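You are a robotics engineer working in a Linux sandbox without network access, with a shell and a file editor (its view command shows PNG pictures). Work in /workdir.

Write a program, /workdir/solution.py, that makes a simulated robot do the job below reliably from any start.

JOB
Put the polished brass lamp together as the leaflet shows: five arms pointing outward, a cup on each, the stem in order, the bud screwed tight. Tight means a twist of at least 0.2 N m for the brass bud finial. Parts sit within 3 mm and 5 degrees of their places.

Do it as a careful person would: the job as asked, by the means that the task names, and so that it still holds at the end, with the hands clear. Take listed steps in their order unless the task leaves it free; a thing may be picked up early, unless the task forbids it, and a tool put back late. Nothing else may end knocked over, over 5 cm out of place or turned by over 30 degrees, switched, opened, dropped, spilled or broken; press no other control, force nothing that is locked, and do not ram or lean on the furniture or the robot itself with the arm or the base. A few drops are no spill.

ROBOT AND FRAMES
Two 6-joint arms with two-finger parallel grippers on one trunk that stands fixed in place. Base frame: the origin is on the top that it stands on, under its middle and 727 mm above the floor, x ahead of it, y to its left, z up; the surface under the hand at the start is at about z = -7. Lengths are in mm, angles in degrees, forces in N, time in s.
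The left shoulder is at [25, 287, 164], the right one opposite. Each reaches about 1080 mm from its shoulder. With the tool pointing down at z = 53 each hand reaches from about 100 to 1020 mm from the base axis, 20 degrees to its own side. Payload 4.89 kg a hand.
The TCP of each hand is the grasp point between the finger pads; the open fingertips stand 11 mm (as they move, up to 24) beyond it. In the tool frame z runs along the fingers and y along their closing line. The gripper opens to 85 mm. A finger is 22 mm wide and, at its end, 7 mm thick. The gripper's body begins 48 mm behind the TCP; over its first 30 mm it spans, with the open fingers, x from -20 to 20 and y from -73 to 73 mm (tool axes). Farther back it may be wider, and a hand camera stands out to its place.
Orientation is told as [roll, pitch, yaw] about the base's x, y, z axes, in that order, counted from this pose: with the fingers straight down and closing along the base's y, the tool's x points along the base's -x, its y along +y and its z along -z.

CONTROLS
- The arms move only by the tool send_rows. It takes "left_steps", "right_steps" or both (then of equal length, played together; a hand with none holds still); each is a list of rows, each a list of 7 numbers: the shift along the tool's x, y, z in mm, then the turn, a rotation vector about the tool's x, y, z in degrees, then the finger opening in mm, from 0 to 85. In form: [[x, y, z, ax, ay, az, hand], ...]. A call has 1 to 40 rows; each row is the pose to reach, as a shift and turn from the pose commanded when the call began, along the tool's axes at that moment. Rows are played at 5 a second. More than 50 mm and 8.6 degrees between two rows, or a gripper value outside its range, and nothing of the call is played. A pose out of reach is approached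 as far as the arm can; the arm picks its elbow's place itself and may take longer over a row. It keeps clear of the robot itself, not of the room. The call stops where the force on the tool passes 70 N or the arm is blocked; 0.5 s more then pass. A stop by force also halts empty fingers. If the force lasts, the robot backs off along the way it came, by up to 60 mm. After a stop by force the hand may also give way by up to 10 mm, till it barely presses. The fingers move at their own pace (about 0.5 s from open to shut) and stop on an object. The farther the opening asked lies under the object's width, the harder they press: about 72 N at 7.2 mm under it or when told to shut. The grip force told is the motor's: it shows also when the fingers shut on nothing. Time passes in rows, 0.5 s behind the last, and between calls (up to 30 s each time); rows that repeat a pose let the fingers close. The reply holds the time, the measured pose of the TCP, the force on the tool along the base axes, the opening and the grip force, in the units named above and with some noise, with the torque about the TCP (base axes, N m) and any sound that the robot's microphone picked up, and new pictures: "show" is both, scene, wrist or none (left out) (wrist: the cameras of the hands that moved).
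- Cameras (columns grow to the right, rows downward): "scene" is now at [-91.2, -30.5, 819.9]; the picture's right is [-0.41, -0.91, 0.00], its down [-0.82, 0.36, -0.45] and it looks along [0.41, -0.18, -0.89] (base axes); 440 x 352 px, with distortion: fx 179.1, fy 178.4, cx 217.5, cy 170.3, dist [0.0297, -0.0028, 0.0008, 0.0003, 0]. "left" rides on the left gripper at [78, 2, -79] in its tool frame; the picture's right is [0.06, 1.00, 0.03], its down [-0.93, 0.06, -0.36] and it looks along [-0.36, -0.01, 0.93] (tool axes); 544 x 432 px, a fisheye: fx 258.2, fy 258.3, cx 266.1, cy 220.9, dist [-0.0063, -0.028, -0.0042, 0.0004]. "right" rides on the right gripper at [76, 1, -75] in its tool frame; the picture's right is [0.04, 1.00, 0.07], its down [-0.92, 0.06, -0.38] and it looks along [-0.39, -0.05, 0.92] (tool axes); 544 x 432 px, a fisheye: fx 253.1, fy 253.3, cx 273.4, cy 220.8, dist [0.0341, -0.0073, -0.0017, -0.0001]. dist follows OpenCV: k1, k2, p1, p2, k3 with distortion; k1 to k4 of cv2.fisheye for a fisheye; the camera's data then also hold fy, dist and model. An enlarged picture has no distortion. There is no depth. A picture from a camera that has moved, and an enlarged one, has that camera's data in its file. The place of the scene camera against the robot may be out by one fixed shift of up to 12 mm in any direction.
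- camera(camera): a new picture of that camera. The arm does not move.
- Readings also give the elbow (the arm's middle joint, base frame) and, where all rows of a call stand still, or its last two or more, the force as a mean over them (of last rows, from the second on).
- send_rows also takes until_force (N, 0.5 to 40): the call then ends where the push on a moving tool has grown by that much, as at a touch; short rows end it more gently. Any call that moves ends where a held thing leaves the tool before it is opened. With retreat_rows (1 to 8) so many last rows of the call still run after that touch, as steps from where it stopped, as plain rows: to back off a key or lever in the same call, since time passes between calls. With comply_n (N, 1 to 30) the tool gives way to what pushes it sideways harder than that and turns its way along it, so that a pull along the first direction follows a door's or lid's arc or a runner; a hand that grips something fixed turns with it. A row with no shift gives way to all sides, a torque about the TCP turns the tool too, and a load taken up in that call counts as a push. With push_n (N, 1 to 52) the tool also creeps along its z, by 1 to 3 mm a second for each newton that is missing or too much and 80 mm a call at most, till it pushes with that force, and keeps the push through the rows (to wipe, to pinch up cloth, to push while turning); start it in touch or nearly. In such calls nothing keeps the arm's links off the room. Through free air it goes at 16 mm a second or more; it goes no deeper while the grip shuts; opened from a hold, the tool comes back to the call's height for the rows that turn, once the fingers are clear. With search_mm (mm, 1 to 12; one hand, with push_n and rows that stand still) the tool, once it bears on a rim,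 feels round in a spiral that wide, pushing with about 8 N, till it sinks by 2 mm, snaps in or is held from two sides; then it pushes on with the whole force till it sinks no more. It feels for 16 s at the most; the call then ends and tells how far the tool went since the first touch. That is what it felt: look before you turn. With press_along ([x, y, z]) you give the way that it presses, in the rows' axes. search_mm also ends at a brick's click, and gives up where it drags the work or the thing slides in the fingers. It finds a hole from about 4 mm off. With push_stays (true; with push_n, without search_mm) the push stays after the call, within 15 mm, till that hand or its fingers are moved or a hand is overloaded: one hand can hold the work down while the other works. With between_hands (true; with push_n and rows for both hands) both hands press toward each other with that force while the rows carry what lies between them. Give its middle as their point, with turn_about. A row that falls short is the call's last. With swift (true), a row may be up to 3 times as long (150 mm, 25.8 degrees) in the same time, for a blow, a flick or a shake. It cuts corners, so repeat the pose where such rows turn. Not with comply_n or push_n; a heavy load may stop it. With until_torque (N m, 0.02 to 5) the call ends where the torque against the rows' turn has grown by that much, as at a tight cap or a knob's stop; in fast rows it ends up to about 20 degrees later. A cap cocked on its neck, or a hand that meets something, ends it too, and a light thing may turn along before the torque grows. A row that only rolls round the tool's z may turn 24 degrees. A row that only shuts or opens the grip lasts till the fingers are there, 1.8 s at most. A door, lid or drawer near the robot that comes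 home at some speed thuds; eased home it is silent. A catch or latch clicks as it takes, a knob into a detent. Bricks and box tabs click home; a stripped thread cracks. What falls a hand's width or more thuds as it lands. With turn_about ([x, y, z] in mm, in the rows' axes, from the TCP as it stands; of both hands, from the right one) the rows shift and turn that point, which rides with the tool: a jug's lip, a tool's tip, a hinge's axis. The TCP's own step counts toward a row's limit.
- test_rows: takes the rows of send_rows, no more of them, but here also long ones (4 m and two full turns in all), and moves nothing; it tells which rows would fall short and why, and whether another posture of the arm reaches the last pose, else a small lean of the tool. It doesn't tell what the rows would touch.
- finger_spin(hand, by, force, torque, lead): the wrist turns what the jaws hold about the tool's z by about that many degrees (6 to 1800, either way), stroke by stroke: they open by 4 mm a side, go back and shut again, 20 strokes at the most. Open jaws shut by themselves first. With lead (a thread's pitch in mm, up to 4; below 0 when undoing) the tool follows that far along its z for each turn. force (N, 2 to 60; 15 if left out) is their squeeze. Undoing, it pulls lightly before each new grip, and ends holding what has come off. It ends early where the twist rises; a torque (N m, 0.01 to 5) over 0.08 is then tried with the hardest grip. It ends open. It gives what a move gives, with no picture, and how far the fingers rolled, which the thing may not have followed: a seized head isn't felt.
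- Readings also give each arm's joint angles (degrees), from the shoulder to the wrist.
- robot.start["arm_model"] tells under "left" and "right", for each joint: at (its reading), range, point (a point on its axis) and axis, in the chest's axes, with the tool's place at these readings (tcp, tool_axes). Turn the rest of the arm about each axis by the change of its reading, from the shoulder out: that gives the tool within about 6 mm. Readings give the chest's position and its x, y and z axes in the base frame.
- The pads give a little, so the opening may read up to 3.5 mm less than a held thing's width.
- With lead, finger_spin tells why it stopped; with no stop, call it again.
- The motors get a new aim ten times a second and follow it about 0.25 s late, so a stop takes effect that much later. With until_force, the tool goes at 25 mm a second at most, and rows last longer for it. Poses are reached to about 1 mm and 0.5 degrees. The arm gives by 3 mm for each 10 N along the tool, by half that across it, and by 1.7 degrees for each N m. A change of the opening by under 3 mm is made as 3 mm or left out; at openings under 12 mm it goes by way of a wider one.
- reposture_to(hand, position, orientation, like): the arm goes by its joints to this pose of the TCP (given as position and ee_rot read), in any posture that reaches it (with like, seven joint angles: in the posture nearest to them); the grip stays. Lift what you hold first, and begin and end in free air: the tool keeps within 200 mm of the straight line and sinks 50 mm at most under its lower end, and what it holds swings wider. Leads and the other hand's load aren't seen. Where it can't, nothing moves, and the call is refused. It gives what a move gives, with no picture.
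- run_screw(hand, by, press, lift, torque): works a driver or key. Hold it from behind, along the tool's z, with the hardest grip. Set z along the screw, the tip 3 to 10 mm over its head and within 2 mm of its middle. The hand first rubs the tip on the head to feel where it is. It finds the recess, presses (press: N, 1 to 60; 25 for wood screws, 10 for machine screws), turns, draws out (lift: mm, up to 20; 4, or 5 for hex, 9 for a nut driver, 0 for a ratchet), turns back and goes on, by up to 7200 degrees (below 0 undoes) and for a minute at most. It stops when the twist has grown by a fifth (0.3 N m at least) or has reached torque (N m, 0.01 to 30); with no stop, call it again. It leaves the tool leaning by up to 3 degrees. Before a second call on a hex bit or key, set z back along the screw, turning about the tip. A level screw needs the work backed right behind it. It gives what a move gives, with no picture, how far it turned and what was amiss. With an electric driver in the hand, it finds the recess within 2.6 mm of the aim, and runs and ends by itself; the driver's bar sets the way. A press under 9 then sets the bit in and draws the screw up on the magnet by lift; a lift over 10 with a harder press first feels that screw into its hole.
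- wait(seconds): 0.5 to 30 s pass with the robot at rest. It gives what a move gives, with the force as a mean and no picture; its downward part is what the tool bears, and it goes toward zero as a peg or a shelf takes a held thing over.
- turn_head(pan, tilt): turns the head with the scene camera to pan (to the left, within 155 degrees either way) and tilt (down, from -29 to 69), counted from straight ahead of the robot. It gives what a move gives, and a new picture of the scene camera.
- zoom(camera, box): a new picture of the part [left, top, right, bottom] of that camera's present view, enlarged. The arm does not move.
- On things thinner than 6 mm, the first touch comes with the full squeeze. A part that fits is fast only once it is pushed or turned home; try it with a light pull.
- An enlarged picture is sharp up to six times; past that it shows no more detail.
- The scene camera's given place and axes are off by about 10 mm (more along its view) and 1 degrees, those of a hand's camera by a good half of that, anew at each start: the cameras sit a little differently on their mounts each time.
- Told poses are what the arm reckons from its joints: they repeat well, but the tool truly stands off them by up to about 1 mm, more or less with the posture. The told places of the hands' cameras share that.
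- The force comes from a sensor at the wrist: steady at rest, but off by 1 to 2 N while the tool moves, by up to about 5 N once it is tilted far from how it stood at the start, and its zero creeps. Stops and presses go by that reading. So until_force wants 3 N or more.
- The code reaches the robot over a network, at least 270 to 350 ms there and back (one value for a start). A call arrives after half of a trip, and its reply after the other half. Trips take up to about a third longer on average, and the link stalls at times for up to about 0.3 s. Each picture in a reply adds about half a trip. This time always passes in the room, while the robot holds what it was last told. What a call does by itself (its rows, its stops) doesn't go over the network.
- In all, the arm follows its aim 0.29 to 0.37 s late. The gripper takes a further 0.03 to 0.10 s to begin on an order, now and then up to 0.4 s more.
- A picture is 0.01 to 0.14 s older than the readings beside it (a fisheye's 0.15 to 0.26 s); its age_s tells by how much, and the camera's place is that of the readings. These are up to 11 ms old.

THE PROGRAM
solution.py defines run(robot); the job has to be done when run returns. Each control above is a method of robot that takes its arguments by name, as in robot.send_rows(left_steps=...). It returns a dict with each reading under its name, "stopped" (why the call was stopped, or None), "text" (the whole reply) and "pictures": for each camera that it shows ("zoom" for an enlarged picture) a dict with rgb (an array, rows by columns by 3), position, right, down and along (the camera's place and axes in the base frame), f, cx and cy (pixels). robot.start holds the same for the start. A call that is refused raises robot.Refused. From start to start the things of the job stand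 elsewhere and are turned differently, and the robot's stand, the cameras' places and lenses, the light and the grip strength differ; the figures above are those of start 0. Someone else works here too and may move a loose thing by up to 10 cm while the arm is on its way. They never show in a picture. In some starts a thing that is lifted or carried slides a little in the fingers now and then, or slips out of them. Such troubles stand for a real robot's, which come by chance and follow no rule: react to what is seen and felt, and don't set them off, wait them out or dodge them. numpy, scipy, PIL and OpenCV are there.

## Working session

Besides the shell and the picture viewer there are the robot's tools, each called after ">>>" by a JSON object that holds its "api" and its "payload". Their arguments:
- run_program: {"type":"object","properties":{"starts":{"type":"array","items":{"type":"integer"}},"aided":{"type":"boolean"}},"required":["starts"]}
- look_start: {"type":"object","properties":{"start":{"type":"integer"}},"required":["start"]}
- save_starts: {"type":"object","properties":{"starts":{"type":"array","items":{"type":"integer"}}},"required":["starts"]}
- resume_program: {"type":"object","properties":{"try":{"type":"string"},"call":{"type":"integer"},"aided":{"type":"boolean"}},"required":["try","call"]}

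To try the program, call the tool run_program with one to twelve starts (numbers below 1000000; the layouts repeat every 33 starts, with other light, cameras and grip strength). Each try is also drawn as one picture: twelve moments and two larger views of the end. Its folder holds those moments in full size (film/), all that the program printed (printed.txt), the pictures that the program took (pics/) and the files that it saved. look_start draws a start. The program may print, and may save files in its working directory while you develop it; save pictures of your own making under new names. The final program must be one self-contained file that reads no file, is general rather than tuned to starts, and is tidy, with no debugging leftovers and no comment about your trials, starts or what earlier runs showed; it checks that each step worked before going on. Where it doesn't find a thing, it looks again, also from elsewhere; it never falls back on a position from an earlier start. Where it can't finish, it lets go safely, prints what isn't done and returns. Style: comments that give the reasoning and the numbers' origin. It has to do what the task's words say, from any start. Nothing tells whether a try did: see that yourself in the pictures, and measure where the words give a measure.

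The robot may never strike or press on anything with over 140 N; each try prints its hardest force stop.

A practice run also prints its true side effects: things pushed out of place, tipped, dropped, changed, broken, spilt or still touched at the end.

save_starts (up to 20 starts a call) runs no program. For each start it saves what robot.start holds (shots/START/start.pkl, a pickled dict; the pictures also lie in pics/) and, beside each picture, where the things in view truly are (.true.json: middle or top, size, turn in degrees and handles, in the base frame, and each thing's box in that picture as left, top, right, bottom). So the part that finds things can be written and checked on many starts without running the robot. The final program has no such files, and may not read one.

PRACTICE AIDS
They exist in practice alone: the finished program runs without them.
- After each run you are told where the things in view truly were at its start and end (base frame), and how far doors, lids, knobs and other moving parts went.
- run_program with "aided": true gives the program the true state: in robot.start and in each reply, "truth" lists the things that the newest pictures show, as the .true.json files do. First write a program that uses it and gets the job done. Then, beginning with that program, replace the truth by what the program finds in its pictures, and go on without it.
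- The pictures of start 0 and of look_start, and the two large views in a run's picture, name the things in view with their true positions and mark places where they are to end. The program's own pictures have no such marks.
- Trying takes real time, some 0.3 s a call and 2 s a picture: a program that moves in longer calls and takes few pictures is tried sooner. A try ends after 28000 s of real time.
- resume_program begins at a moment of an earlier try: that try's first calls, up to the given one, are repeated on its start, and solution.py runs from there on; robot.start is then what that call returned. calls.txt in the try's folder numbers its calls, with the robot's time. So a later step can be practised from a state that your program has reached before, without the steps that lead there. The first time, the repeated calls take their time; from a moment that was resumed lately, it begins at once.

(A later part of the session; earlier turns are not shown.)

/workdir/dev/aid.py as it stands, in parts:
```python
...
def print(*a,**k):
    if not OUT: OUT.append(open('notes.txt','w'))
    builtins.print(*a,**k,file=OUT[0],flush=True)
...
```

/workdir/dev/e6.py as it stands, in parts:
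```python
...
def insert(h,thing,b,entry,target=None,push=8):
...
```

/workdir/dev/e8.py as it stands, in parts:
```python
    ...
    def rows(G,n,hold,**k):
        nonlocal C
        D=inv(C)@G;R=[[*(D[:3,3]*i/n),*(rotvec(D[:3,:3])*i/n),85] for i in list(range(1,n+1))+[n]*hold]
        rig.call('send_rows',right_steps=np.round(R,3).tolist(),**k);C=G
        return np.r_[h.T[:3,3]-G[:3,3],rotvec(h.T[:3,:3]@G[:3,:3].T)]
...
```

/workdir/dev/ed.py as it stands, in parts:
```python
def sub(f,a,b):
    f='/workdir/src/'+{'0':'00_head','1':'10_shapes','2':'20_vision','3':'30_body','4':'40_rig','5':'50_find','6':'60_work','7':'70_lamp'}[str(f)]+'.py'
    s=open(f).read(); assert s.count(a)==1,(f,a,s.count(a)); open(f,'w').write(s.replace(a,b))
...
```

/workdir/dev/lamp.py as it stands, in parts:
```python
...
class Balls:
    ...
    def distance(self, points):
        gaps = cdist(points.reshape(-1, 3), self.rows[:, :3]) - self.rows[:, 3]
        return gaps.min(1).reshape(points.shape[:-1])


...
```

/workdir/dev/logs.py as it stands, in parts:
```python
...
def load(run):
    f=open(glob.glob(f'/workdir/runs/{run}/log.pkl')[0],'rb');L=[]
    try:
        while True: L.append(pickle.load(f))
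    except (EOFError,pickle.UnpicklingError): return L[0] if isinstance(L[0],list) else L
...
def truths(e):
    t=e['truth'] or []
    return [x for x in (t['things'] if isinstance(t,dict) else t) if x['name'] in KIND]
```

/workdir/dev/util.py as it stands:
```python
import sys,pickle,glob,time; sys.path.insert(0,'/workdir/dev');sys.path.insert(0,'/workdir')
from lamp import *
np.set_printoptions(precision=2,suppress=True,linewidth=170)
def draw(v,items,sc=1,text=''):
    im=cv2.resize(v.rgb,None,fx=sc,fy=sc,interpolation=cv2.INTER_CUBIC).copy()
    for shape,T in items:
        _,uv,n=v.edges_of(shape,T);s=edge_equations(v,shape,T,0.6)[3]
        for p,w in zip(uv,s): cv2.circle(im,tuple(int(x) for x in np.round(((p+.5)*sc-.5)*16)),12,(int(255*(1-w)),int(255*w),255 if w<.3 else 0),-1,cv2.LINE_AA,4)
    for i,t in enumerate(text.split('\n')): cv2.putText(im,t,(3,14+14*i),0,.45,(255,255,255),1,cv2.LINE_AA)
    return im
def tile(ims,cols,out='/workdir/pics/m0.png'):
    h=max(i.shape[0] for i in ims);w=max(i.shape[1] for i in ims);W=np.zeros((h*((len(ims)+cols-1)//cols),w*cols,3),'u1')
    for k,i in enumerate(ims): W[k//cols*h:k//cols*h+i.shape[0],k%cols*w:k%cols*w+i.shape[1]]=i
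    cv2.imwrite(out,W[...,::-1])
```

```bash
cd /workdir; cat src/20_vision.py; cat dev/ed.py dev/nn.sh dev/show.sh dev/replay.py dev/t14.py; ls runs | tail -20
```

```text
# ----------------------------------------------------------------------------
# Seeing. Polished brass mirrors the mat and the room, so its colour says
# little; parts are known by their edges, and placed by fitting their shapes.
# ----------------------------------------------------------------------------

FINE = (3, 2, 1.5, 1, 1, 0.7, 0.7)   # mm; how far each round of a fit looks for edges


def sample(image, uv):
    """Bilinear look-up of an image at an (n, m, 2) array of pixels."""
    return cv2.remap(image, uv.astype(np.float32), None, cv2.INTER_LINEAR)


class View:
    """A picture with its camera. `mount` corrects the camera's told place."""

    BINS = 12   # edge directions that the coarse search tells apart

    def __init__(self, picture, mount=np.eye(4), blockers=()):
        self.picture, self.rgb = picture, picture["rgb"]
        self.told = pose(picture["position"], axes_along(picture["along"], picture["right"]))
        self.T = self.told @ mount
        self.size = np.array(self.rgb.shape[1::-1])
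        self.focal = np.array([picture["f"], picture.get("fy", picture["f"])])
        self.middle = np.array([picture["cx"], picture["cy"]])
        self.blockers = list(blockers)   # the things that may stand before what is looked for

    @property
    def eye(self):
        return self.T[:3, 3]

    def pixels(self, p):
        """Pixels of points in the camera's own frame, after OpenCV's lens models."""
        model = self.picture.get("model")
        if model == "fisheye":
            r = np.hypot(p[..., 0], p[..., 1]) + 1e-9
            t = np.arctan2(r, p[..., 2])
            bent = t * np.polyval([*self.picture["dist"][::-1], 1], t * t)
            xy = p[..., :2] * np.where(t < 1.0, bent / r, 99)[..., None]   # black beyond 1 rad
        else:
            xy = p[..., :2] / np.maximum(p[..., 2:], 1e-3)
            if model:
                k1, k2 = self.picture["dist"][:2]   # the other terms are under a pixel
                r2 = np.minimum(np.sum(xy * xy, -1, keepdims=True), 4)
                xy = xy * (1 + k1 * r2 + k2 * r2 * r2)
        return xy * self.focal + self.middle

    def project(self, points):
        return self.pixels(into(self.T, points))

    def within(self, uv, border=3):
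        return np.all((uv > border) & (uv < self.size - 1 - border), -1)

    def sees(self, points, border=3):
        seen = self.within(self.project(points), border)
        for thing in self.blockers:
            seen[seen] = ~thing.hides(self.eye, points[seen])
        return seen

    def scale(self, point):
        """Pixels to the millimetre at a point."""
        p = into(self.T, point)
        return self.focal[0] / max(norm(p) if self.picture.get("model") == "fisheye" else p[2], 1)

    @cached_property
    def channels(self):
        """Log brightness and two log colour ratios: a shadow changes only the first."""
        r, g, b = np.log(cv2.GaussianBlur(self.rgb.astype(np.float32), (0, 0), 0.8) + 16).transpose(2, 0, 1)
        return np.dstack([(r + g + b) / 3, 1.5 * (r - g), 1.5 * (g - b)])

    @cached_property
    def slopes(self):
        """The channels' slopes along columns and rows."""
        return [cv2.Sobel(self.channels, cv2.CV_32F, *d, scale=1 / 8) for d in ((1, 0), (0, 1))]

    @cached_property
    def gradient(self):
        """The slopes in units of the picture's grain."""
        gx, gy = self.slopes
        grain = max(np.median(np.sqrt((gx * gx + gy * gy).sum(-1))[::4, ::4]), 0.003)
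        return gx / grain, gy / grain

    def shrunk(self, point, scale):
        """This view with no more than so many pixels to the millimetre at a point."""
        size = np.round(self.size * np.clip(scale / self.scale(point), 0.03, 1)).astype(int)
        (f, fy), (cx, cy) = self.focal * size / self.size, (self.middle + 0.5) * size / self.size - 0.5
        rgb = cv2.resize(self.rgb, tuple(size), interpolation=cv2.INTER_AREA)
        return View({**self.picture, "rgb": rgb, "f": f, "fy": fy, "cx": cx, "cy": cy}, inv(self.told) @ self.T)

    @cached_property
    def evidence(self):
        """For each direction of the normal, a map of how near (within 3 pixels) a clear edge runs."""
        gx, gy = self.slopes
        xx, xy, yy = (gx * gx).sum(-1), (gx * gy).sum(-1), (gy * gy).sum(-1)
        turn, strength = 0.5 * np.arctan2(2 * xy, xx - yy), np.sqrt(np.hypot(2 * xy, xx - yy))
        here, across = np.dstack(np.meshgrid(*map(np.arange, self.size))), np.dstack([np.cos(turn), np.sin(turn)])
        crest = strength >= np.maximum(sample(strength, here + across), sample(strength, here - across))
        clear = crest * strength ** 2 / (strength ** 2 + 0.025 ** 2)   # wood grain stays under 0.01 a pixel
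        maps = []
        for k in range(self.BINS):
            edge = clear * (np.cos(2 * (turn - np.pi * k / self.BINS)) > 0.8)
            spread = [share * cv2.dilate(edge, cv2.getStructuringElement(cv2.MORPH_ELLIPSE, (size, size)))
                      for size, share in ((1, 1), (3, 0.9), (5, 0.55), (7, 0.2))]
            maps.append(np.max(spread, 0))
        return np.array(maps)

    def edges_of(self, shape, T):
        """The shape's edge points in view (in its own frame), their pixels and image normals."""
        local, tangents = shape.edges(tuple(into(T, self.eye).round()))
        points = apply(T, local)
        uv = self.project(points)
        seen = self.sees(points)
        d = self.project(points + 0.1 * tangents @ T[:3, :3].T) - uv
        seen &= norm(d) > 0.02 * self.scale(T[:3, 3])   # not seen end on
        d = unit(d[seen])
        return local[seen], uv[seen], np.c_[d[:, 1], -d[:, 0]]

    def part_in_view(self, shape, T):
        """How much of the shape's outline is neither hidden nor outside the picture."""
        return self.sees(apply(T, shape.edges(tuple(into(T, self.eye).round()))[0])).mean()

    def nearest_edges(self, uv, normals, reach, length):
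        """For each pixel the offset along its normal to a like-directed edge, and its clarity (0 to 1)."""
        steps = np.arange(-int(reach) - 2, int(reach) + 3)
        at = uv[:, None] + steps[:, None] * normals[:, None]
        side = length / 4 * np.c_[normals[:, 1], -normals[:, 0]][:, None]
        gx, gy = (sum(sample(g, at + k * side) for k in range(-2, 3)) / 5 for g in self.gradient)
        nx, ny = normals.T[:, :, None, None]
        strength = np.maximum(norm(gx * nx + gy * ny) - 1.5 * norm(gx * ny - gy * nx), 0)
        a, b, c = strength[:, :-2], strength[:, 1:-1], strength[:, 2:]
        clarity = b * b / (b * b + 2.5) * ((b >= a) & (b > c))
        best = np.argmax(clarity * b ** 0.3 * np.exp(-(steps[1:-1] / reach) ** 2), 1)
        a, b, c, clarity = (x[np.arange(len(uv)), best] for x in (a, b, c, clarity))
        return steps[best + 1] + np.clip(0.5 * (c - a) / np.maximum(2 * b - a - c, 1e-6), -1, 1), clarity


def nudge(T, step, centre=np.zeros(3)):
    """T shifted by step[:3] and turned by step[3:] about `centre`, all in its own axes."""
    return T @ pose(centre + step[:3], rot(step[3:])) @ pose(-centre)


def edge_equations(view, shape, T, reach):
    """Linear equations that pull a shape's edges onto the picture's, looking `reach` mm either way.

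    Gives the slopes for a nudge of the part and for one of the camera, the offsets
    (all in mm at the part), and each edge point's support between 0 and 1.
    """
    local, uv, normals = view.edges_of(shape, T)
    if not len(uv):
        return np.zeros((0, 6)), np.zeros((0, 6)), np.zeros(0), np.zeros(0)
    seen_from = inv(view.T) @ T
    p = apply(seen_from, local)
    slope = np.stack([np.sum((view.pixels(p + 0.01 * e) - uv) * normals, -1) for e in np.eye(3)], -1) / 0.01
    scale = np.median(norm(slope))
    reach = max(reach * scale, 1.5)
    offset, clarity = view.nearest_edges(uv, normals, reach, np.clip(2 * scale, 4, 10))
    support = clarity * np.maximum(1 - (offset / (1.2 * reach)) ** 2, 0) ** 2
    slope /= scale
    own = slope @ seen_from[:3, :3]
    return (np.c_[own, np.radians(np.cross(local - shape.centre, own))],
            -np.c_[slope, np.radians(np.cross(p, slope))], offset / scale, support)


def solve(slopes, offsets, weights, stiffness, slack=0):
    """Weighted least squares, with springs that hold each unknown to `slack`."""
    return np.linalg.solve(slopes.T @ (slopes * weights[:, None]) + np.diag(stiffness),
                           slopes.T @ (offsets * weights) + stiffness * slack)


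def fit(shape, T, views, reaches, doubt, axes=np.eye(3)):
    """Refines a pose. `doubt` is how far it may be out: mm along, degrees about the given axes.

    Gives the pose and the support of each edge point.
    """
    stiffness, gone = 1 / np.maximum(doubt, 1e-4) ** 2, np.zeros(6)
    for reach in reaches:
        slopes, _, offsets, support = map(np.concatenate, zip(*(edge_equations(v, shape, T, reach) for v in views)))
        to_own = np.kron(np.eye(2), T[:3, :3].T @ axes)
        # Neighbouring edge points err together, so each counts as good to `reach` only.
        step = solve(slopes @ to_own, offsets, support / reach ** 2, stiffness, -gone)
        T, gone = nudge(T, to_own @ step, shape.centre), gone + step
    return T, support


def proof(support):
    """How strongly edge points speak for a fit. Those of a wrong shape find about half the full support."""
    return support.sum() - 0.5 * len(support)


def share(support):
    """The mean support, marked down where only a few points are in view."""
    return support.sum() / (len(support) + 5)


def sweep(view, shape, poses, shifts):
    """Slides a shape's edges over a coarse view. Gives each pose's best (score, shifted pose), the best first."""
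    results = []
    for T in poses:
        local, uv, normals = (x[::1 + len(x) // 140] for x in view.edges_of(shape, T))
        if len(uv) < 15:
            continue
        bins = np.round(np.arctan2(normals[:, 1], normals[:, 0]) / np.pi * view.BINS).astype(int) % view.BINS
        rates = view.project(apply(T, local)[:, None] + np.eye(3)) - uv[:, None]   # pixels to the millimetre
        u, v = (np.clip(uv[:, k, None] + 0.5 + rates[..., k] @ shifts.T, 0, view.size[k] - 1).astype(int)
                for k in (0, 1))
        scores = view.evidence[bins[:, None], v, u].sum(0) / (len(uv) + 10)   # few points prove little
        results.append((scores.max(), pose(shifts[scores.argmax()]) @ T))
    return sorted(results, key=lambda result: -result[0])


def refit(shape, T, view, shifts, doubt):
    """Fits a shape from a pose and from the best of its shifted ones. Gives the better fit."""
    guesses = [T] + [shifted for _, shifted in sweep(view.shrunk(apply(T, shape.centre), 1.2), shape, [T], shifts)]
    return max((fit(shape, guess, [view], FINE, doubt) for guess in guesses), key=lambda f: share(f[1]))


def disc(radius, step):
    """Level shifts up to a radius."""
    along = np.arange(-(radius // step), radius // step + 1) * step
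    shifts = grid(along, along).reshape(-1, 3)
    return shifts[norm(shifts) <= radius]
def sub(f,a,b):
    f='/workdir/src/'+{'0':'00_head','1':'10_shapes','2':'20_vision','3':'30_body','4':'40_rig','5':'50_find','6':'60_work','7':'70_lamp'}[str(f)]+'.py'
    s=open(f).read(); assert s.count(a)==1,(f,a,s.count(a)); open(f,'w').write(s.replace(a,b))
def between(f,a,b,new):
    """replace from the start of a up to (not including) b"""
    f='/workdir/src/'+{'0':'00_head','1':'10_shapes','2':'20_vision','3':'30_body','4':'40_rig','5':'50_find','6':'60_work','7':'70_lamp'}[str(f)]+'.py'
    s=open(f).read(); assert s.count(a)==1,(f,a,s.count(a)); i=s.index(a); j=s.index(b,i+1) if b else len(s); open(f,'w').write(s[:i]+new+s[j:])
# usage: nn.sh RUN_startS from to [width]
grep -v -E " (glint|whole|foot|lamp) " /workdir/runs/$1/notes.txt | awk -v a=$2 -v b=$3 '{if ($1 ~ /^[0-9]+$/) n=$1; if (n>=a && n<=b) print}' | grep -v -E "(recognise|branch) .*share=0\.[0-3]" | sed -E 's/ (in_view|rival|at|entry|n|off|out)=(\[[^]]*\]|[^ ]*)//g; s/best=//; s/share=/s/; s/([0-9]\.[0-9])[0-9]([] ])/\1\2/g' | cut -c1-${4:-130}
# usage: show.sh RUN [pattern]
for d in /workdir/runs/$1_start*; do echo "== ${d##*/}"; grep -E "${2:-STOP s|Error|Trouble|together|Giving|^The |leant|sound|heard|^real}" $d/notes.txt | cut -c1-${3:-160} | uniq -c | sed 's/^ *1 //' | head -${4:-14}; done
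from logs import *
from scipy.spatial.transform import Rotation
class Mock:
    class Refused(Exception): pass
    def __init__(s,n,reading=None):
        s.start=pickle.load(open(f'/workdir/shots/{n%33}/start.pkl','rb'));s.r=dict(s.start);s.later=reading
    def T(s,h): return pose(s.r[h+'_position'],Rotation.from_euler('xyz',s.r[h+'_ee_rot'],degrees=True).as_matrix()@DOWN)
    def send_rows(s,**k):
        s.r=dict(s.r,stopped=None)
        for h in HANDS:
            rows=k.get(h+'_steps')
            if not rows: continue
            T0=s.T(h);P=T0;assert len(rows)<=40
            for r in rows:
                T=T0@pose(r[:3],rot(r[3:6]));D=inv(P)@T;P=T
                assert norm(D[:3,3])<=50 and norm(rotvec(D[:3,:3]))<=8.6,(D,)
            q=joints_for(h,T)
            if not np.isnan(q[0]): s.r[h+'_joint angles']=np.insert(q,2,0)
            s.r[h+'_position']=T[:3,3];s.r[h+'_ee_rot']=Rotation.from_matrix(T[:3,:3]@DOWN).as_euler('xyz',degrees=True);s.r[h+'_finger_gap']=rows[-1][6] or s.width
            s.r['time']=round(s.r['time']+.2*len(rows)+.85,1)
        return s.r
    width=30
    def wait(s,seconds): return s.r
def rig_at(run,idx=-1):
    L=load(run);e=[x for x in (L if idx==-1 else L[:idx+1]) if 'reading' in x][-1]
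    m=Mock(int(run.split('start')[1]));rig=Rig(m);m.r=dict(m.r,**e['reading']);rig.reading=m.r
    rig.set_bench(e['bench']);rig.things=[Thing(SH[n],T) for n,T in e['things']];rig.headroom=HEADROOM
    for h in rig.hands:
        h.aim=h.T;hd=e['held'][h.side];h.held=hd and Thing(SH[hd[0]],hd[1],grip=GRIPS[SH[hd[0]]]);h.opening=0 if hd else float(h.read('finger_gap'))
    return rig
from lst import things as true_things
def rig_true(n):
    m=Mock(n);rig=Rig(m);truth=true_things(n)
    if isinstance(truth,dict): truth=truth['things']
    C=np.array([a['centre'] for a in truth if 'arm' in a['name']]);d=C[-1]-C[0]
    z0=[t for t in truth if 'foot' in t['name']][0]['foot_top_z'][0]
    rig.set_bench(pose([*C.mean(0)[:2],z0],rot(heading(d)*UP)));rig.headroom=HEADROOM
    for t in truth:
        s=KIND.get(t['name'])
        if s is None: continue
        R=rot((t['yaw']-18*(s is FOOT))*UP)
        if s is BRANCH: R=rig.bench[:3,:3]@rot(90*UP)@rot(t['tilt']*EY)
        elif t['tilt']>3: R=R@rot(t['tilt']*EX)
        T=pose(t['centre'],R)@pose(-s.centre)
        if s not in(BRANCH,FOOT): T=settled(rig.bench,s,T,T[:3,3]+1e5*UP)
        rig.things.append(Thing(s,T))
    rig.foot=[t for t in rig.things if t.shape is FOOT][0]
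    return rig
def why(h,q,but=(),op=24,other=True,held=None):
    q=np.atleast_2d(q);s,low=h.clearance(q,[],op,held)
    return [(t.shape.name,c) for t in h.obstacles(*but)+[h.other.body()]*other if (c:=round(float(h.clearance(q,[t],op,held)[0].min()),1))<min(15,s.min()-.1)],'self',int(s.min()),'low',int(low.min())
def dump(rig,n): pickle.dump([dict(tag='x',bench=rig.bench,things=[(t.shape.name,t.T) for t in rig.things],reading={a:b for a,b in rig.reading.items() if a not in('pictures',)},held={h.side:h.held and (h.held.shape.name,h.held.T) for h in rig.hands})],open(os.makedirs(f'/workdir/runs/mock_start{n}',exist_ok=True) or f'/workdir/runs/mock_start{n}/log.pkl','wb'))
import os
from logs import *
L=load(sys.argv[1]);ims=[]
for i in map(int,sys.argv[2:]):
    e=L[i];sh={'spot':FOOT,'foot':FOOT,'branch':BRANCH}.get(e['tag']);items=[]
    if sh: items=[(sh,e['T'])]
    if 'best' in e: items=[(SH[e['best'][0]],e['best'][1])]
    rig,h,v=scene(e,lambda t:any(t.shape is s and norm(t.T[:3,3]-T[:3,3])<25 for s,T in items))
    ims.append(draw(v,items,text=f"{i} {e['tag']} {items[0][0].name if items else ''} {e.get('share',0):.2f}"))
tile(ims,min(len(ims),3 if len(ims)<10 else 4))
030_start48
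031_start48
032_start46
032_start51
032_start52
032_start62
032_start64
032_start65
mock_start0
mock_start1
mock_start14
mock_start16
mock_start2
mock_start22
mock_start25
mock_start32
mock_start4
mock_start6
mock_start7
mock_start8
```

```bash
cd /workdir; python3 - <<'E'
import sys; sys.path.insert(0,'dev')
from ed import *
sub(1,'''        gaps = cdist(points.reshape(-1, 3), self.rows[:, :3]) - self.rows[:, 3]
        return gaps.min(1).reshape(points.shape[:-1])
''','''        batches = np.array_split(points.reshape(-1, 3), 1 + points.size // 6000)   # keeps the memory small
        gaps = [(cdist(batch, self.rows[:, :3]) - self.rows[:, 3]).min(1) for batch in batches]
        return np.concatenate(gaps).reshape(points.shape[:-1])
''')
E
sh dev/nn.sh 032_start46 174 260 150 | head -60; cat dev/logs.py
```

```text
174 835s again arm [572.6 -347.9 -2.2 t85.5 h-166.9] moved=[-0.5 -0.2 2.1] s0.579
175 843s gripped gap=18 F=[0.7 0.2 1.4]
176 855s held arm [318.8 53.9 145.2 t1.5 h-8.9] moved=[-1.6 0.4 0.4] turn=[0.0 -1.4 0.1] s0.504 gap=[18.0]
178 863s peck height=-3.2 offset=[0.0 0.0 0.0] F=[0.9 -0.3 1.0]
Trouble: the arm missed its seat.
179 866s held arm [317.4 54.5 144.6 t1.8 h-8.9] moved=[0.2 0.2 -0.1] turn=[0.3 -1.6 0.0] s0.206 gap=[17.6]
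181 874s peck height=-3.5 offset=[0.0 0.0 0.0] F=[-0.1 -0.6 0.0]
Trouble: the arm missed its seat.
182 881s held arm [250.8 286.3 110.3 t1.0 h82.4] moved=[0.2 0.1 -0.0] turn=[0.4 0.9 -0.5] s0.159 gap=[17.6]
183 889s peck height=-3.5 offset=[0.0 0.0 0.0] F=[-0.3 0.3 -0.4]
Trouble: the arm missed its seat.
184 897s held arm [317.1 55.0 145.1 t2.7 h-9.6] moved=[-0.4 0.1 -0.0] turn=[-0.0 -2.6 0.6] s0.1 gap=[17.6]
186 905s peck height=-3.4 offset=[0.0 0.0 0.0] F=[0.6 -0.1 0.2]
Trouble: the arm missed its seat.
187 912s held arm [250.6 284.9 111.3 t0.6 h82.4] moved=[0.1 0.2 -0.0] turn=[-0.2 0.8 -0.2] s0.143 gap=[17.6]
188 920s peck height=-3.3 offset=[0.0 0.0 0.0] F=[0.4 0.0 -0.6]
Trouble: the arm missed its seat.
189 928s held arm [317.6 53.4 144.2 t0.7 h-8.7] moved=[-0.0 -0.1 -0.1] turn=[0.1 -0.6 -0.1] s0.0964 gap=[15.6]
191 936s peck height=-3.3 offset=[0.0 0.0 0.0] F=[0.0 0.2 0.2]
Trouble: the arm missed its seat.
192 942s held arm [250.3 286.6 110.9 t0.3 h82.0] moved=[0.1 -0.2 0.0] turn=[-0.0 0.2 0.0] s0.0862 gap=[15.6]
193 951s peck height=-3.4 offset=[0.0 0.0 0.0] F=[0.5 0.0 0.4]
Trouble: the arm missed its seat.
194 959s held arm [318.0 54.0 144.5 t0.9 h-8.7] moved=[0.1 -0.1 -0.1] turn=[-0.0 0.7 -0.1] s0.0918 gap=[15.2]
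196 966s peck height=-3.9 offset=[0.0 0.0 0.0] F=[0.2 0.2 0.1]
Trouble: the arm missed its seat.
197 973s held arm [249.2 285.5 112.0 t0.4 h82.1] moved=[0.1 0.0 -0.0] turn=[-0.2 0.1 0.4] s0.0748 gap=[15.2]
198 982s peck height=-3.3 offset=[0.0 0.0 0.0] F=[0.0 0.1 0.1]
Trouble: the arm missed its seat.
199 990s held arm [318.7 54.6 144.8 t2.1 h-9.2] moved=[-0.5 -0.0 0.2] turn=[0.4 -2.0 0.1] s0.0989 gap=[15.2]
201 997s peck height=-2.9 offset=[0.0 0.0 0.0] F=[0.9 -0.2 0.4]
Trouble: the arm missed its seat.
202 1004s held arm [250.2 284.8 111.5 t1.1 h82.1] moved=[0.0 0.0 0.0] turn=[-0.2 1.1 0.2] s0.0691 gap=[15.2]
203 1012s peck height=-3.4 offset=[0.0 0.0 0.0] F=[-0.3 0.2 -0.6]
Trouble: the arm missed its seat.
204 1020s held arm [318.7 53.7 144.8 t1.1 h-8.8] moved=[0.1 -0.0 -0.1] turn=[-0.0 0.9 -0.1] s0.102 gap=[15.2]
206 1028s peck height=-3.2 offset=[0.0 0.0 0.0] F=[-0.6 -0.4 -0.4]
Trouble: the arm missed its seat.
207 1035s held arm [249.1 285.8 111.7 t1.0 h82.4] moved=[0.2 0.0 0.1] turn=[0.2 0.8 -0.2] s0.065 gap=[15.2]
208 1043s peck height=-3.9 offset=[0.0 0.0 0.0] F=[0.0 -0.7 -0.1]
Trouble: the arm missed its seat.
Giving up, as it failed too often. Not put on: arm, arm, arm, bell, ball, column, bowl, collar, bud, cup, cup, cup, cup, cup.
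209 1049s held arm [251.0 285.3 110.7 t0.8 h82.5] moved=[0.3 -0.0 -0.0] turn=[0.1 0.7 -0.1] s0.0711 gap=[15.2]
210 1058s peck height=-3.6 offset=[0.0 0.0 0.0] F=[0.7 0.3 0.1]
211 1062s held arm [250.1 285.7 111.4 t1.2 h82.1] moved=[-0.0 -0.1 -0.4] turn=[0.3 1.1 -0.2] s0.0804 gap=[15.2]
212 1070s peck height=-3.6 offset=[0.0 0.0 0.0] F=[-0.3 0.2 0.2]
213 1074s held arm [250.2 286.0 111.8 t0.7 h82.2] moved=[-0.0 -0.0 0.1] turn=[0.2 0.5 -0.1] s0.101 gap=[15.2]
214 1083s peck height=-3.6 offset=[0.0 0.0 0.0] F=[0.2 0.2 -0.4]
real 1551.4183113574982 cpu 229.225411378
real rss 2017
from util import *
import lamp
SH={s.name:s for s in (FOOT,BRANCH,CUP,BELL,BALL,COLUMN,BOWL,COLLAR,BUD)}
KIND={'branch lamp foot':FOOT,'brass lamp arm':BRANCH,'small oil cup':CUP,'brass bell piece':BELL,'brass ball piece':BALL,'brass column':COLUMN,'large oil bowl':BOWL,'brass collar':COLLAR,'brass bud finial':BUD}
NOTES=[]
lamp.note=lambda tag,view=None,**k:NOTES.append(dict(tag=tag,**k))
def load(run):
    f=open(glob.glob(f'/workdir/runs/{run}/log.pkl')[0],'rb');L=[]
    try:
        while True: L.append(pickle.load(f))
    except (EOFError,pickle.UnpicklingError): return L[0] if isinstance(L[0],list) else L
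class FakeRig:
    def __init__(s,e):
        s.reading=e['reading'];s.bench=e['bench'];s.room=furniture(s.bench);s.things=[Thing(SH[n],T) for n,T in e['things'] if n in SH];s.hands=[]
        for side in HANDS:
            h=Hand.__new__(Hand);h.rig,h.side=s,side;hd=e['held'][side];h.held=hd and Thing(SH[hd[0]],hd[1],grip=GRIPS[SH[hd[0]]]);h.opening=float(h.read('finger_gap'));s.hands.append(h)
        s.hands[0].other,s.hands[1].other=s.hands[::-1]
def scene(e,but=lambda t:False):
    rig=FakeRig(e);pic={**e['pic'],'rgb':cv2.imdecode(e['pic']['rgb'],1)}
    h=min(rig.hands,key=lambda h:norm(h.T[:3,3]-pic['position']))
    B=[t for t in rig.things+rig.room[1:3] if not but(t)]+[h.gripper(False),h.body(count=4),h.other.gripper(),h.other.body(count=4),TRUNK,*PEDESTALS.values()]
    return rig,h,View(pic,e['mount'],B)
def truths(e):
    t=e['truth'] or []
    return [x for x in (t['things'] if isinstance(t,dict) else t) if x['name'] in KIND]
```

```bash
cd /workdir; sh dev/nn.sh 032_start65 60 400 150 | head -100
```

```text
61 135s recognise place=[480.0 -202.3 22.5] ball [459.2 -189.2 8.6 t0.0 h-0.0] s0.546 proof=6.5 propped=False
63 135s recognise place=[456.5 -218.4 22.5] ball [459.3 -189.1 8.6 t0.0 h-0.0] s0.519 proof=4.1 propped=False
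65 135s recognise place=[445.5 -163.3 22.5] ball [459.1 -189.4 8.6 t0.0 h0.0] s0.669 proof=17.3 propped=False
67 135s recognise place=[426.8 -184.2 22.5] ball [459.1 -189.4 8.6 t0.0 h0.0] s0.636 proof=14.5 propped=False
69 135s recognise place=[483.3 48.6 13.5] collar [503.0 71.4 12.7 t64.4 h102.9] s0.457 proof=-0.789 propped=False
85 199s recognise place=[471.6 54.2 13.5] bell [492.1 64.4 18.7 t73.1 h72.1] s0.566 proof=7.4 propped=False
91 215s recognise place=[467.6 53.8 13.5] bell [486.9 60.0 19.3 t81.8 h36.1] s0.542 proof=6.1 propped=False
94 224s recognise place=[451.2 -178.6 22.5] ball [458.1 -190.3 8.6 t0.0 h-0.0] s0.765 proof=26.8 propped=False
95 224s pick side=right part=bud T=[207.9 -108.2 38.2 t146.8 h136.6] cost=159 pitch=-55
96 240s again bud [177.3 -79.5 22.9 t89.0 h-129.1] moved=[-1.0 0.3 0.0] s0.872
97 248s gripped gap=30.1 F=[0.9 -0.7 -0.7]
Trouble: the bud cannot be put there as it is held.
98 261s held bud [473.0 -335.4 97.9 t1.0 h-120.0] moved=[-0.5 -0.2 1.0] turn=[-0.1 -1.1 0.2] s0.866 gap=[30.1]
99 275s pick side=right part=arm T=[274.3 106.1 72.4 t153.5 h102.0] cost=281 pitch=-24
100 280s again arm [274.8 96.9 43.3 t3.3 h101.3] moved=[-1.1 0.9 -0.0] s0.693
101 289s gripped gap=12.2 F=[1.3 0.9 1.0]
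Trouble: DROPPED arm from 34.
106 310s recognise place=[264.4 168.7 22.5] arm [273.4 103.2 54.1 t31.2 h101.1] s0.658 proof=33.3 propped=False
109 310s pick side=right part=arm T=[328.5 118.7 71.9 t147.3 h101.7] cost=334 pitch=-30
110 336s again arm [329.6 108.5 43.3 t3.4 h101.4] moved=[-1.0 1.2 -0.0] s0.695
111 345s gripped gap=12.2 F=[0.3 1.1 1.3]
Trouble: DROPPED arm from 55.
116 362s recognise place=[329.5 175.0 22.5] arm [349.2 124.5 50.8 t84.0 h109.5] s0.644 proof=33.6 propped=False
117 362s pick side=left part=arm T=[262.2 178.8 48.8 t161.6 h-49.2] cost=363 pitch=-17
118 385s again arm [273.7 105.4 53.9 t31.0 h100.9] moved=[0.3 2.3 -0.0] s0.681
119 393s gripped gap=17.6 F=[-0.5 0.0 1.0]
120 416s held arm [343.2 -162.5 148.4 t1.4 h-89.7] moved=[-0.6 0.8 0.4] turn=[0.8 -0.5 -0.5] s0.7 gap=[17.6]
122 423s peck height=-0.561 offset=[0.0 0.0 0.0] F=[1.8 -1.9 6.1]
123 436s placed arm [343.2 -161.3 108.5 t2.6 h-89.6] moved=[-0.4 -0.3 2.5] s0.798
124 436s pick side=right part=arm T=[219.0 95.3 72.7 t152.8 h101.8] cost=294 pitch=-24
125 462s again arm [219.9 86.6 43.9 t4.1 h101.5] moved=[-1.1 1.6 -0.0] s0.699
126 469s gripped gap=12.2 F=[0.5 0.3 1.0]
Trouble: DROPPED arm from 44.
135 487s recognise place=[213.4 136.8 22.5] arm [220.7 92.8 53.7 t31.2 h102.7] s0.708 proof=41.2 propped=False
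136 487s pick side=left part=arm T=[210.7 169.6 48.2 t157.7 h-44.9] cost=433 pitch=-17
137 523s again arm [220.3 94.9 54.0 t31.5 h102.3] moved=[-0.0 2.0 0.0] s0.693
138 533s gripped gap=17.9 F=[-0.2 -0.7 1.3]
139 551s held arm [373.5 -139.8 148.5 t1.4 h-18.3] moved=[-0.5 0.3 0.8] turn=[0.7 -1.1 -0.4] s0.732 gap=[17.9]
141 559s peck height=-0.8 offset=[0.0 0.0 0.0] F=[1.0 -0.5 5.2]
142 571s placed arm [371.3 -139.3 106.2 t2.7 h-18.7] moved=[-0.4 0.2 0.1] s0.83
143 571s pick side=right part=arm T=[164.3 82.2 72.6 t160.7 h101.4] cost=335 pitch=-17
144 581s again arm [165.0 76.1 43.3 t3.3 h101.4] moved=[-1.0 2.4 -0.0] s0.754
145 592s gripped gap=12.2 F=[1.9 0.2 0.7]
Trouble: DROPPED arm from 74.
154 618s recognise place=[167.4 143.7 22.5] arm [186.6 91.5 47.6 t84.7 h109.9] s0.691 proof=39.9 propped=True
155 618s pick side=right part=arm T=[339.7 191.5 36.5 t154.0 h22.7] cost=335 pitch=110
156 641s again arm [350.5 126.7 53.5 t84.3 h110.3] moved=[1.0 1.4 1.3] s0.578
157 649s gripped gap=17.6 F=[0.6 0.1 -1.1]
158 660s held arm [541.5 -120.4 129.0 t87.3 h-8.7] moved=[-0.7 -0.6 2.8] turn=[0.2 -3.1 0.2] s0.575 gap=[17.6]
159 662s held arm [542.1 -118.3 131.7 t84.8 h-10.2] moved=[0.2 -0.2 -0.1] turn=[-0.1 -0.7 0.1] s0.573 gap=[17.6]
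160 677s pick side=right part=arm T=[602.9 -159.6 24.0 t126.0 h82.7] cost=208 pitch=-30
161 684s again arm [543.4 -121.2 45.0 t89.9 h-10.3] moved=[0.4 -2.5 1.7] s0.306
162 684s recognise place=[575.6 -129.7 23.7] arm [583.0 -141.1 83.1 t111.7 h99.7] s0.6 proof=3.9 propped=False
163 693s again arm [540.3 -115.1 35.9 t78.0 h-12.8] moved=[-1.0 1.7 -3.1] s0.179
164 693s recognise place=[575.6 -129.7 23.7] arm [532.2 -118.8 6.0 t83.7 h-14.6] s0.448 proof=-9.1 propped=False
Trouble: the arm is no longer where it was seen.
175 719s recognise place=[538.7 -123.4 13.5] arm [531.2 -116.8 6.4 t82.0 h-12.9] s0.676 proof=36.3 propped=False
176 719s pick side=right part=arm T=[597.3 -161.4 24.1 t128.0 h77.2] cost=193 pitch=-30
177 733s again arm [531.3 -118.4 6.7 t79.6 h-13.1] moved=[-0.2 -1.6 4.3] s0.519
178 736s again arm [531.5 -118.7 7.2 t78.9 h-13.2] moved=[0.1 -0.3 1.4] s0.49
179 736s speed v=[0.0 -0.1 0.0]
180 746s gripped gap=0 F=[1.4 -0.9 -2.7]
Trouble: the fingers shut to 0 mm, which is not the arm's width.
191 768s recognise place=[542.4 -119.9 13.5] arm [532.2 -114.6 12.0 t79.5 h-12.5] s0.681 proof=35.6 propped=False
192 768s pick side=right part=arm T=[598.2 -161.4 21.6 t117.5 h78.5] cost=296 pitch=-17
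193 784s again arm [532.1 -114.6 13.7 t78.7 h-12.8] moved=[-0.2 -0.2 0.8] s0.468
194 792s gripped gap=17.9 F=[3.1 -0.7 -3.6]
195 808s held arm [315.1 -139.0 150.7 t2.5 h-162.1] moved=[0.0 0.1 0.6] turn=[1.0 2.0 -0.8] s0.402 gap=[17.9]
197 816s peck height=-2.9 offset=[0.0 0.0 0.0] F=[-0.3 0.0 0.9]
Trouble: the arm missed its seat.
198 819s held arm [314.4 -140.8 148.7 t1.3 h-161.9] moved=[-0.1 -0.4 0.3] turn=[-0.5 1.0 0.4] s0.144 gap=[17.6]
200 827s peck height=-3.3 offset=[0.0 0.0 0.0] F=[0.0 0.5 0.5]
Trouble: the arm missed its seat.
201 836s held arm [220.2 83.8 118.4 t1.5 h101.9] moved=[0.6 -0.1 -0.3] turn=[-0.1 1.6 0.1] s0.136 gap=[17.6]
202 844s peck height=-3.1 offset=[0.0 0.0 0.0] F=[0.0 -0.1 0.2]
Trouble: the arm missed its seat.
203 854s held arm [314.6 -141.9 149.5 t0.5 h-162.1] moved=[0.2 0.2 0.0] turn=[-0.4 -0.0 0.2] s0.162 gap=[17.6]
205 862s peck height=-3.4 offset=[0.0 0.0 0.0] F=[0.1 0.5 0.3]
Trouble: the arm missed its seat.
206 871s held arm [221.8 84.4 117.8 t0.2 h101.8] moved=[-0.2 -0.1 0.0] turn=[-0.1 0.0 0.3] s0.154 gap=[17.3]
207 879s peck height=-2.7 offset=[0.0 0.0 0.0] F=[0.2 0.5 1.2]
208 886s pick side=left part=arm T=[383.8 127.2 72.9 t160.0 h101.5] cost=451 pitch=-17
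209 902s again arm [386.2 120.2 43.5 t3.5 h101.0] moved=[1.0 1.8 -0.0] s0.759
210 910s gripped gap=12.2 F=[-1.1 -1.8 0.8]
Trouble: DROPPED arm from 62.
223 929s recognise place=[375.8 172.4 22.5] arm [379.7 127.7 56.8 t36.0 h96.6] s0.732 proof=51.6 propped=False
228 929s pick side=right part=arm T=[371.9 149.6 77.7 t127.3 h91.9] cost=532 pitch=-17
229 995s again arm [378.3 127.8 57.9 t37.3 h97.1] moved=[-1.6 -0.4 0.2] s0.725
230 1003s gripped gap=12.2 F=[1.6 1.7 2.0]
231 1026s side arm [315.2 -140.3 163.5 t0.1 h-162.1] moved=[1.1 0.3 -1.3] turn=[-0.1 -0.0 0.3] s0.761
232 1026s held arm [314.4 -141.0 164.6 t0.1 h-162.2] moved=[-0.1 -0.2 0.2] turn=[-0.1 -0.0 0.4] s0.353 gap=[12.2]
234 1034s peck height=1.5 offset=[0.0 0.0 0.0] F=[0.6 -0.5 12.6]
235 1042s placed arm [315.1 -141.4 105.3 t1.9 h-163.3] moved=[1.5 -0.1 -0.3] s0.784
236 1042s pick side=right part=arm T=[219.3 94.6 72.9 t150.0 h-78.1] cost=517 pitch=30
237 1053s again arm [225.7 88.5 43.5 t0.6 h102.6] moved=[3.8 3.8 -0.0] s0.183
238 1053s recognise place=[213.1 123.0 48.3] arm [163.8 156.4 30.2 t157.6 h-67.5] s0.508 proof=2.6 propped=False
239 1079s again arm [219.8 88.1 43.7 t0.7 h102.6] moved=[-2.1 3.4 0.0] s0.141
240 1079s recognise place=[213.1 123.0 48.3] arm [228.6 91.9 57.3 t35.5 h109.2] s0.659 proof=33.7 propped=False
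241 1091s again arm [228.8 91.9 57.4 t35.5 h109.5] moved=[0.0 -0.0 0.0] s0.74
242 1091s speed v=[0.0 -0.0 0.0]
```

```bash
cd /workdir; sh dev/nn.sh 032_start65 243 500 130 | head -50; ls runs/032_start51; python3 - <<'E'
import sys; sys.path.insert(0,'dev')
from logs import *
for r in (46,51,52,62,64,65):
    S=set()
    for e in load(f'032_start{r}'):
        if 'truth' in e:
            for t in truths(e):
                if 'arm' in t['name'] and t['tilt']>10 and t['centre'][2]<60: S.add((round(t['tilt']),round(t['centre'][2]-e['bench'][2,3])))
    print(r,sorted(S))
E
```

```text
243 1101s gripped gap=17.9 F=[1.4 1.0 -0.3]
Trouble: the arm cannot be put there as it is held.
244 1109s held arm [358.7 -108.3 149.7 t0.9 h54.0] moved=[-0.1 -0.3 0.1] turn=[-0.0 -0.7 -0.2] s0.742 gap=[17.9]
246 1116s peck height=-1.6 offset=[0.0 0.0 0.0] F=[0.7 2.7 4.7]
247 1127s placed arm [360.1 -107.5 105.9 t2.5 h54.6] moved=[0.4 0.2 0.1] s0.729
248 1127s pick side=right part=arm T=[179.5 160.3 34.3 t174.7 h22.6] cost=188 pitch=90
249 1142s again arm [188.3 93.2 50.6 t85.1 h110.6] moved=[1.3 1.3 2.4] s0.589
250 1150s gripped gap=17.6 F=[1.9 0.2 -0.7]
251 1161s held arm [523.1 -20.3 127.7 t84.9 h-9.4] moved=[-1.2 -0.3 2.7] turn=[-0.2 -0.0 -0.3] s0.697 gap=[17.6]
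252 1164s held arm [522.1 -20.6 131.0 t85.1 h-9.8] moved=[0.1 -0.1 0.0] turn=[-0.2 -0.2 -0.0] s0.682 gap=[17.6]
253 1178s pick side=right part=arm T=[583.7 -61.5 23.8 t125.3 h82.6] cost=225 pitch=-30
254 1186s again arm [521.6 -19.4 37.2 t83.4 h-11.3] moved=[-0.0 0.3 -1.6] s0.208
255 1186s recognise place=[556.1 -31.6 23.3] arm [562.9 -40.9 83.3 t110.3 h94.9] s0 proof=0 propped=False
256 1196s again arm [521.5 -21.7 43.0 t85.2 h-10.2] moved=[-1.4 -1.0 1.1] s0.146
Trouble: the arm is no longer where it was seen.
272 1220s recognise place=[508.2 -42.7 13.5] arm [509.3 -26.1 6.7 t83.5 h-2.2] s0.569 proof=17.7 propped=False
274 1220s recognise place=[558.1 -24.9 13.5] arm [509.4 -26.0 6.5 t83.7 h-2.3] s0.647 proof=35.8 propped=False
279 1220s pick side=right part=arm T=[582.6 -58.3 23.7 t126.3 h87.8] cost=206 pitch=-30
280 1277s again arm [510.6 -25.7 6.7 t79.9 h-3.8] moved=[0.7 -0.6 3.8] s0.513
281 1285s gripped gap=0 F=[3.9 -1.2 -0.7]
Trouble: the fingers shut to 0 mm, which is not the arm's width.
294 1305s recognise place=[582.6 -37.1 13.5] arm [515.4 -9.0 5.7 t82.8 h-9.7] s0.722 proof=51.5 propped=False
296 1305s recognise place=[475.4 52.6 13.5] bell [490.8 63.6 18.4 t71.3 h91.8] s0.521 proof=4.2 propped=False
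298 1305s recognise place=[656.0 82.6 13.5] arm [659.5 112.2 8.1 t79.6 h-148.3] s0.489 proof=1.8 propped=False
299 1305s pick side=right part=arm T=[584.3 -47.3 26.2 t137.2 h80.2] cost=275 pitch=-40
300 1340s again arm [516.6 -8.8 7.1 t78.9 h-10.3] moved=[0.7 -0.0 5.5] s0.558
301 1344s again arm [516.9 -8.9 7.3 t78.8 h-10.4] moved=[0.1 -0.1 1.4] s0.525
302 1344s speed v=[0.0 -0.0 0.0]
303 1353s gripped gap=0 F=[1.6 0.1 -3.1]
Trouble: the fingers shut to 0 mm, which is not the arm's width.
316 1374s recognise place=[564.7 -14.2 13.5] arm [516.1 -8.3 11.7 t82.4 h-9.8] s0.605 proof=24.4 propped=False
317 1374s pick side=right part=arm T=[585.0 -46.6 25.8 t137.6 h80.8] cost=258 pitch=-40
318 1388s again arm [516.3 -8.8 6.1 t80.1 h-9.9] moved=[0.1 -0.4 0.2] s0.581
319 1391s again arm [516.8 -8.9 7.2 t79.0 h-10.3] moved=[0.1 -0.2 3.5] s0.556
320 1391s speed v=[0.0 -0.0 0.0]
321 1401s gripped gap=0 F=[2.0 0.2 -3.0]
Trouble: the fingers shut to 0 mm, which is not the arm's width.
334 1423s recognise place=[526.1 -16.2 13.5] arm [517.4 -9.6 5.9 t82.2 h-8.3] s0.645 proof=34.3 propped=False
336 1423s recognise place=[661.3 82.1 13.5] arm [658.7 77.1 39.2 t33.2 h91.7] s0.534 proof=5.6 propped=False
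338 1423s recognise place=[480.4 54.0 13.5] cup [495.6 92.1 13.2 t72.5 h129.0] s0.442 proof=1.2 propped=False
339 1423s pick side=right part=arm T=[586.6 -48.9 28.0 t127.8 h81.3] cost=395 pitch=-30
340 1458s again arm [517.4 -9.4 7.0 t79.6 h-8.9] moved=[-0.2 -0.1 2.9] s0.517
341 1467s gripped gap=0 F=[1.8 0.4 -1.2]
Trouble: the fingers shut to 0 mm, which is not the arm's width.
354 1500s recognise place=[526.5 -10.6 13.5] arm [520.2 -2.2 6.0 t82.4 h-10.2] s0.667 proof=37.4 propped=False
355 1500s pick side=right part=arm T=[588.8 -41.0 25.8 t137.6 h79.9] cost=587 pitch=-40
356 1522s again arm [519.4 -3.6 6.5 t79.6 h-10.4] moved=[-1.0 -1.4 4.2] s0.56
357 1525s again arm [519.8 -3.8 7.3 t78.7 h-10.6] moved=[0.1 -0.3 2.7] s0.563
358 1525s speed v=[0.0 -0.1 0.0]
359 1535s gripped gap=0 F=[2.3 -0.1 -2.9]
calls.txt
film
film.png
log.pkl
notes.txt
pics
printed.txt
solution.py
46 [(31, 29), (32, 29), (83, -2), (83, 7)]
51 [(31, 29), (33, 30), (37, 29), (79, 24), (82, 23), (102, 2)]
52 [(32, 30), (32, 31), (33, 31), (36, 30)]
62 [(31, 30), (32, 30), (83, -2), (83, 7)]
64 [(75, 24), (79, 24), (80, 24), (83, 7)]
65 [(31, 28), (32, 28), (36, 29), (37, 29), (83, -4), (83, -2), (84, 22), (85, 22)]
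```

```bash
cd /workdir; sh dev/nn.sh 032_start65 359 700 130 | grep -v -E "recognise|speed|again" | tail -32; echo; sh dev/nn.sh 032_start51 40 200 130 | grep -v -E "speed|again|gripped|side|held|peck" | head -40
```

```text
359 1535s gripped gap=0 F=[2.3 -0.1 -2.9]
Trouble: the fingers shut to 0 mm, which is not the arm's width.
377 1556s pick side=right part=arm T=[588.2 -41.5 25.6 t137.2 h81.3] cost=473 pitch=-40
381 1602s gripped gap=0 F=[3.1 0.3 -3.0]
Trouble: the fingers shut to 0 mm, which is not the arm's width.
399 1625s pick side=right part=arm T=[586.4 -40.9 25.7 t137.1 h81.2] cost=409 pitch=-40
403 1671s gripped gap=0 F=[1.8 0.1 -2.7]
Trouble: the fingers shut to 0 mm, which is not the arm's width.
421 1692s pick side=right part=arm T=[583.3 -37.9 27.4 t139.0 h81.7] cost=490 pitch=-40
425 1734s gripped gap=0 F=[1.7 0.7 -2.0]
Trouble: the fingers shut to 0 mm, which is not the arm's width.
445 1755s pick side=right part=arm T=[582.0 -38.3 29.6 t137.6 h81.3] cost=439 pitch=-40
447 1803s gripped gap=0 F=[1.6 0.8 -1.7]
Trouble: the fingers shut to 0 mm, which is not the arm's width.
465 1824s pick side=right part=arm T=[586.2 -32.0 30.0 t135.9 h54.2] cost=447 pitch=-40
467 1866s gripped gap=17.3 F=[2.3 0.6 -2.3]
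   STOP send_rows stopped in row 3 (right hand): the held thing left the tool; the commanded pose is now the measured one
Trouble: the arm slipped out of the fingers.
481 1885s pick side=right part=arm T=[567.9 51.6 26.9 t160.0 h-110.0] cost=300 pitch=None
   STOP send_rows stopped in row 1 (right hand): the force on the tool passed its limit at 70 N (the readings are from after the s
486 1938s gripped gap=8 F=[1.5 -2.2 1.2]
Trouble: there is no place to put the arm down.
Trouble: the arm cannot be put there as it is held.
Trouble: there is no place to put the arm down.
Giving up, as it failed too often. Not put on: arm, bell, ball, column, bowl, collar, bud, cup, cup, cup, cup, cup.
real 2828.473310947418 cpu 714.014790851
real rss 1844

40 72s recognise place=[287.8 76.9 20.7] ball [280.7 66.1 6.7 t0.0 h-0.0] s0.861 proof=33.9 propped=False
43 98s recognise place=[200.6 -18.4 20.7] bud [193.2 -22.5 20.8 t88.4 h165.5] s0.849 proof=45.8 propped=False
45 98s recognise place=[85.4 10.3 11.7] collar [50.5 -2.4 17.3 t146.4 h177.1] s0.442 proof=-1.7 propped=False
48 109s recognise place=[133.3 -244.9 11.7] column [163.0 -255.3 6.8 t0.0 h0.0] s0.809 proof=61.5 propped=False
Trouble: DROPPED arm from 32.
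57 151s branch T=[327.7 127.2 40.6 t2.1 h87.1] s0.435
Trouble: DROPPED arm from 61.
65 179s recognise place=[286.7 172.3 20.7] arm [304.1 129.2 49.8 t76.9 h113.7] s0.691 proof=40.4 propped=False
Trouble: DROPPED arm from 30.
85 245s recognise place=[357.9 197.1 20.7] arm [326.8 121.1 35.6 t22.7 h81.3] s0.521 proof=5.2 propped=False
90 300s recognise place=[385.6 194.1 20.7] arm [383.5 119.6 51.5 t31.0 h87.1] s0.744 proof=49.1 propped=True
95 300s recognise place=[349.8 196.1 20.7] arm [329.5 121.5 44.9 t28.4 h84.1] s0.515 proof=4.6 propped=False
99 300s recognise place=[191.8 335.6 11.7] bud [204.7 288.2 13.4 t28.8 h103.9] s0.409 proof=-3.3 propped=False
109 415s placed arm [307.2 -140.8 104.4 t1.8 h-103.1] moved=[0.6 -0.2 -0.5] s0.769
Trouble: DROPPED arm from 48.
121 458s recognise place=[216.7 202.4 20.7] arm [240.2 182.1 88.0 t95.8 h-164.6] s0.431 proof=-2.8 propped=False
123 458s recognise place=[218.9 173.6 20.7] arm [224.8 158.6 80.8 t76.2 h-155.1] s0.407 proof=-4.8 propped=False
134 528s recognise place=[215.5 201.7 20.7] arm [214.6 129.2 53.2 t32.4 h87.1] s0.641 proof=33.2 propped=False
136 528s recognise place=[159.4 321.6 11.7] cup [197.0 327.7 15.4 t58.1 h142.8] s0.449 proof=-3.8 propped=False
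140 528s recognise place=[187.6 335.6 11.7] bowl [164.8 355.7 47.5 t119.3 h137.2] s0.468 proof=-4.5 propped=False
Trouble: DROPPED arm from 69.
152 604s recognise place=[483.1 170.0 11.7] arm [487.7 101.8 7.7 t102.2 h100.0] s0.688 proof=40.4 propped=False
160 686s placed arm [339.0 -126.1 104.8 t1.9 h-31.3] moved=[0.8 0.8 -0.1] s0.663
165 705s recognise place=[329.6 166.6 44.2] arm [331.7 123.1 52.6 t36.8 h87.1] s0.587 proof=19.9 propped=False
Trouble: the arm is no longer where it was seen.
176 730s recognise place=[341.9 195.5 20.7] arm [321.0 131.1 -11.2 t148.2 h74.0] s0.491 proof=1.7 propped=True
185 781s recognise place=[337.9 186.3 20.7] arm [321.2 124.9 6.3 t12.0 h76.6] s0.548 proof=7.8 propped=True
191 781s recognise place=[321.3 162.5 20.7] arm [332.2 123.0 53.1 t37.6 h87.5] s0.749 proof=44.9 propped=False
198 888s placed arm [283.1 -113.8 105.9 t2.6 h-173.8] moved=[-0.7 0.5 0.9] s0.684
```

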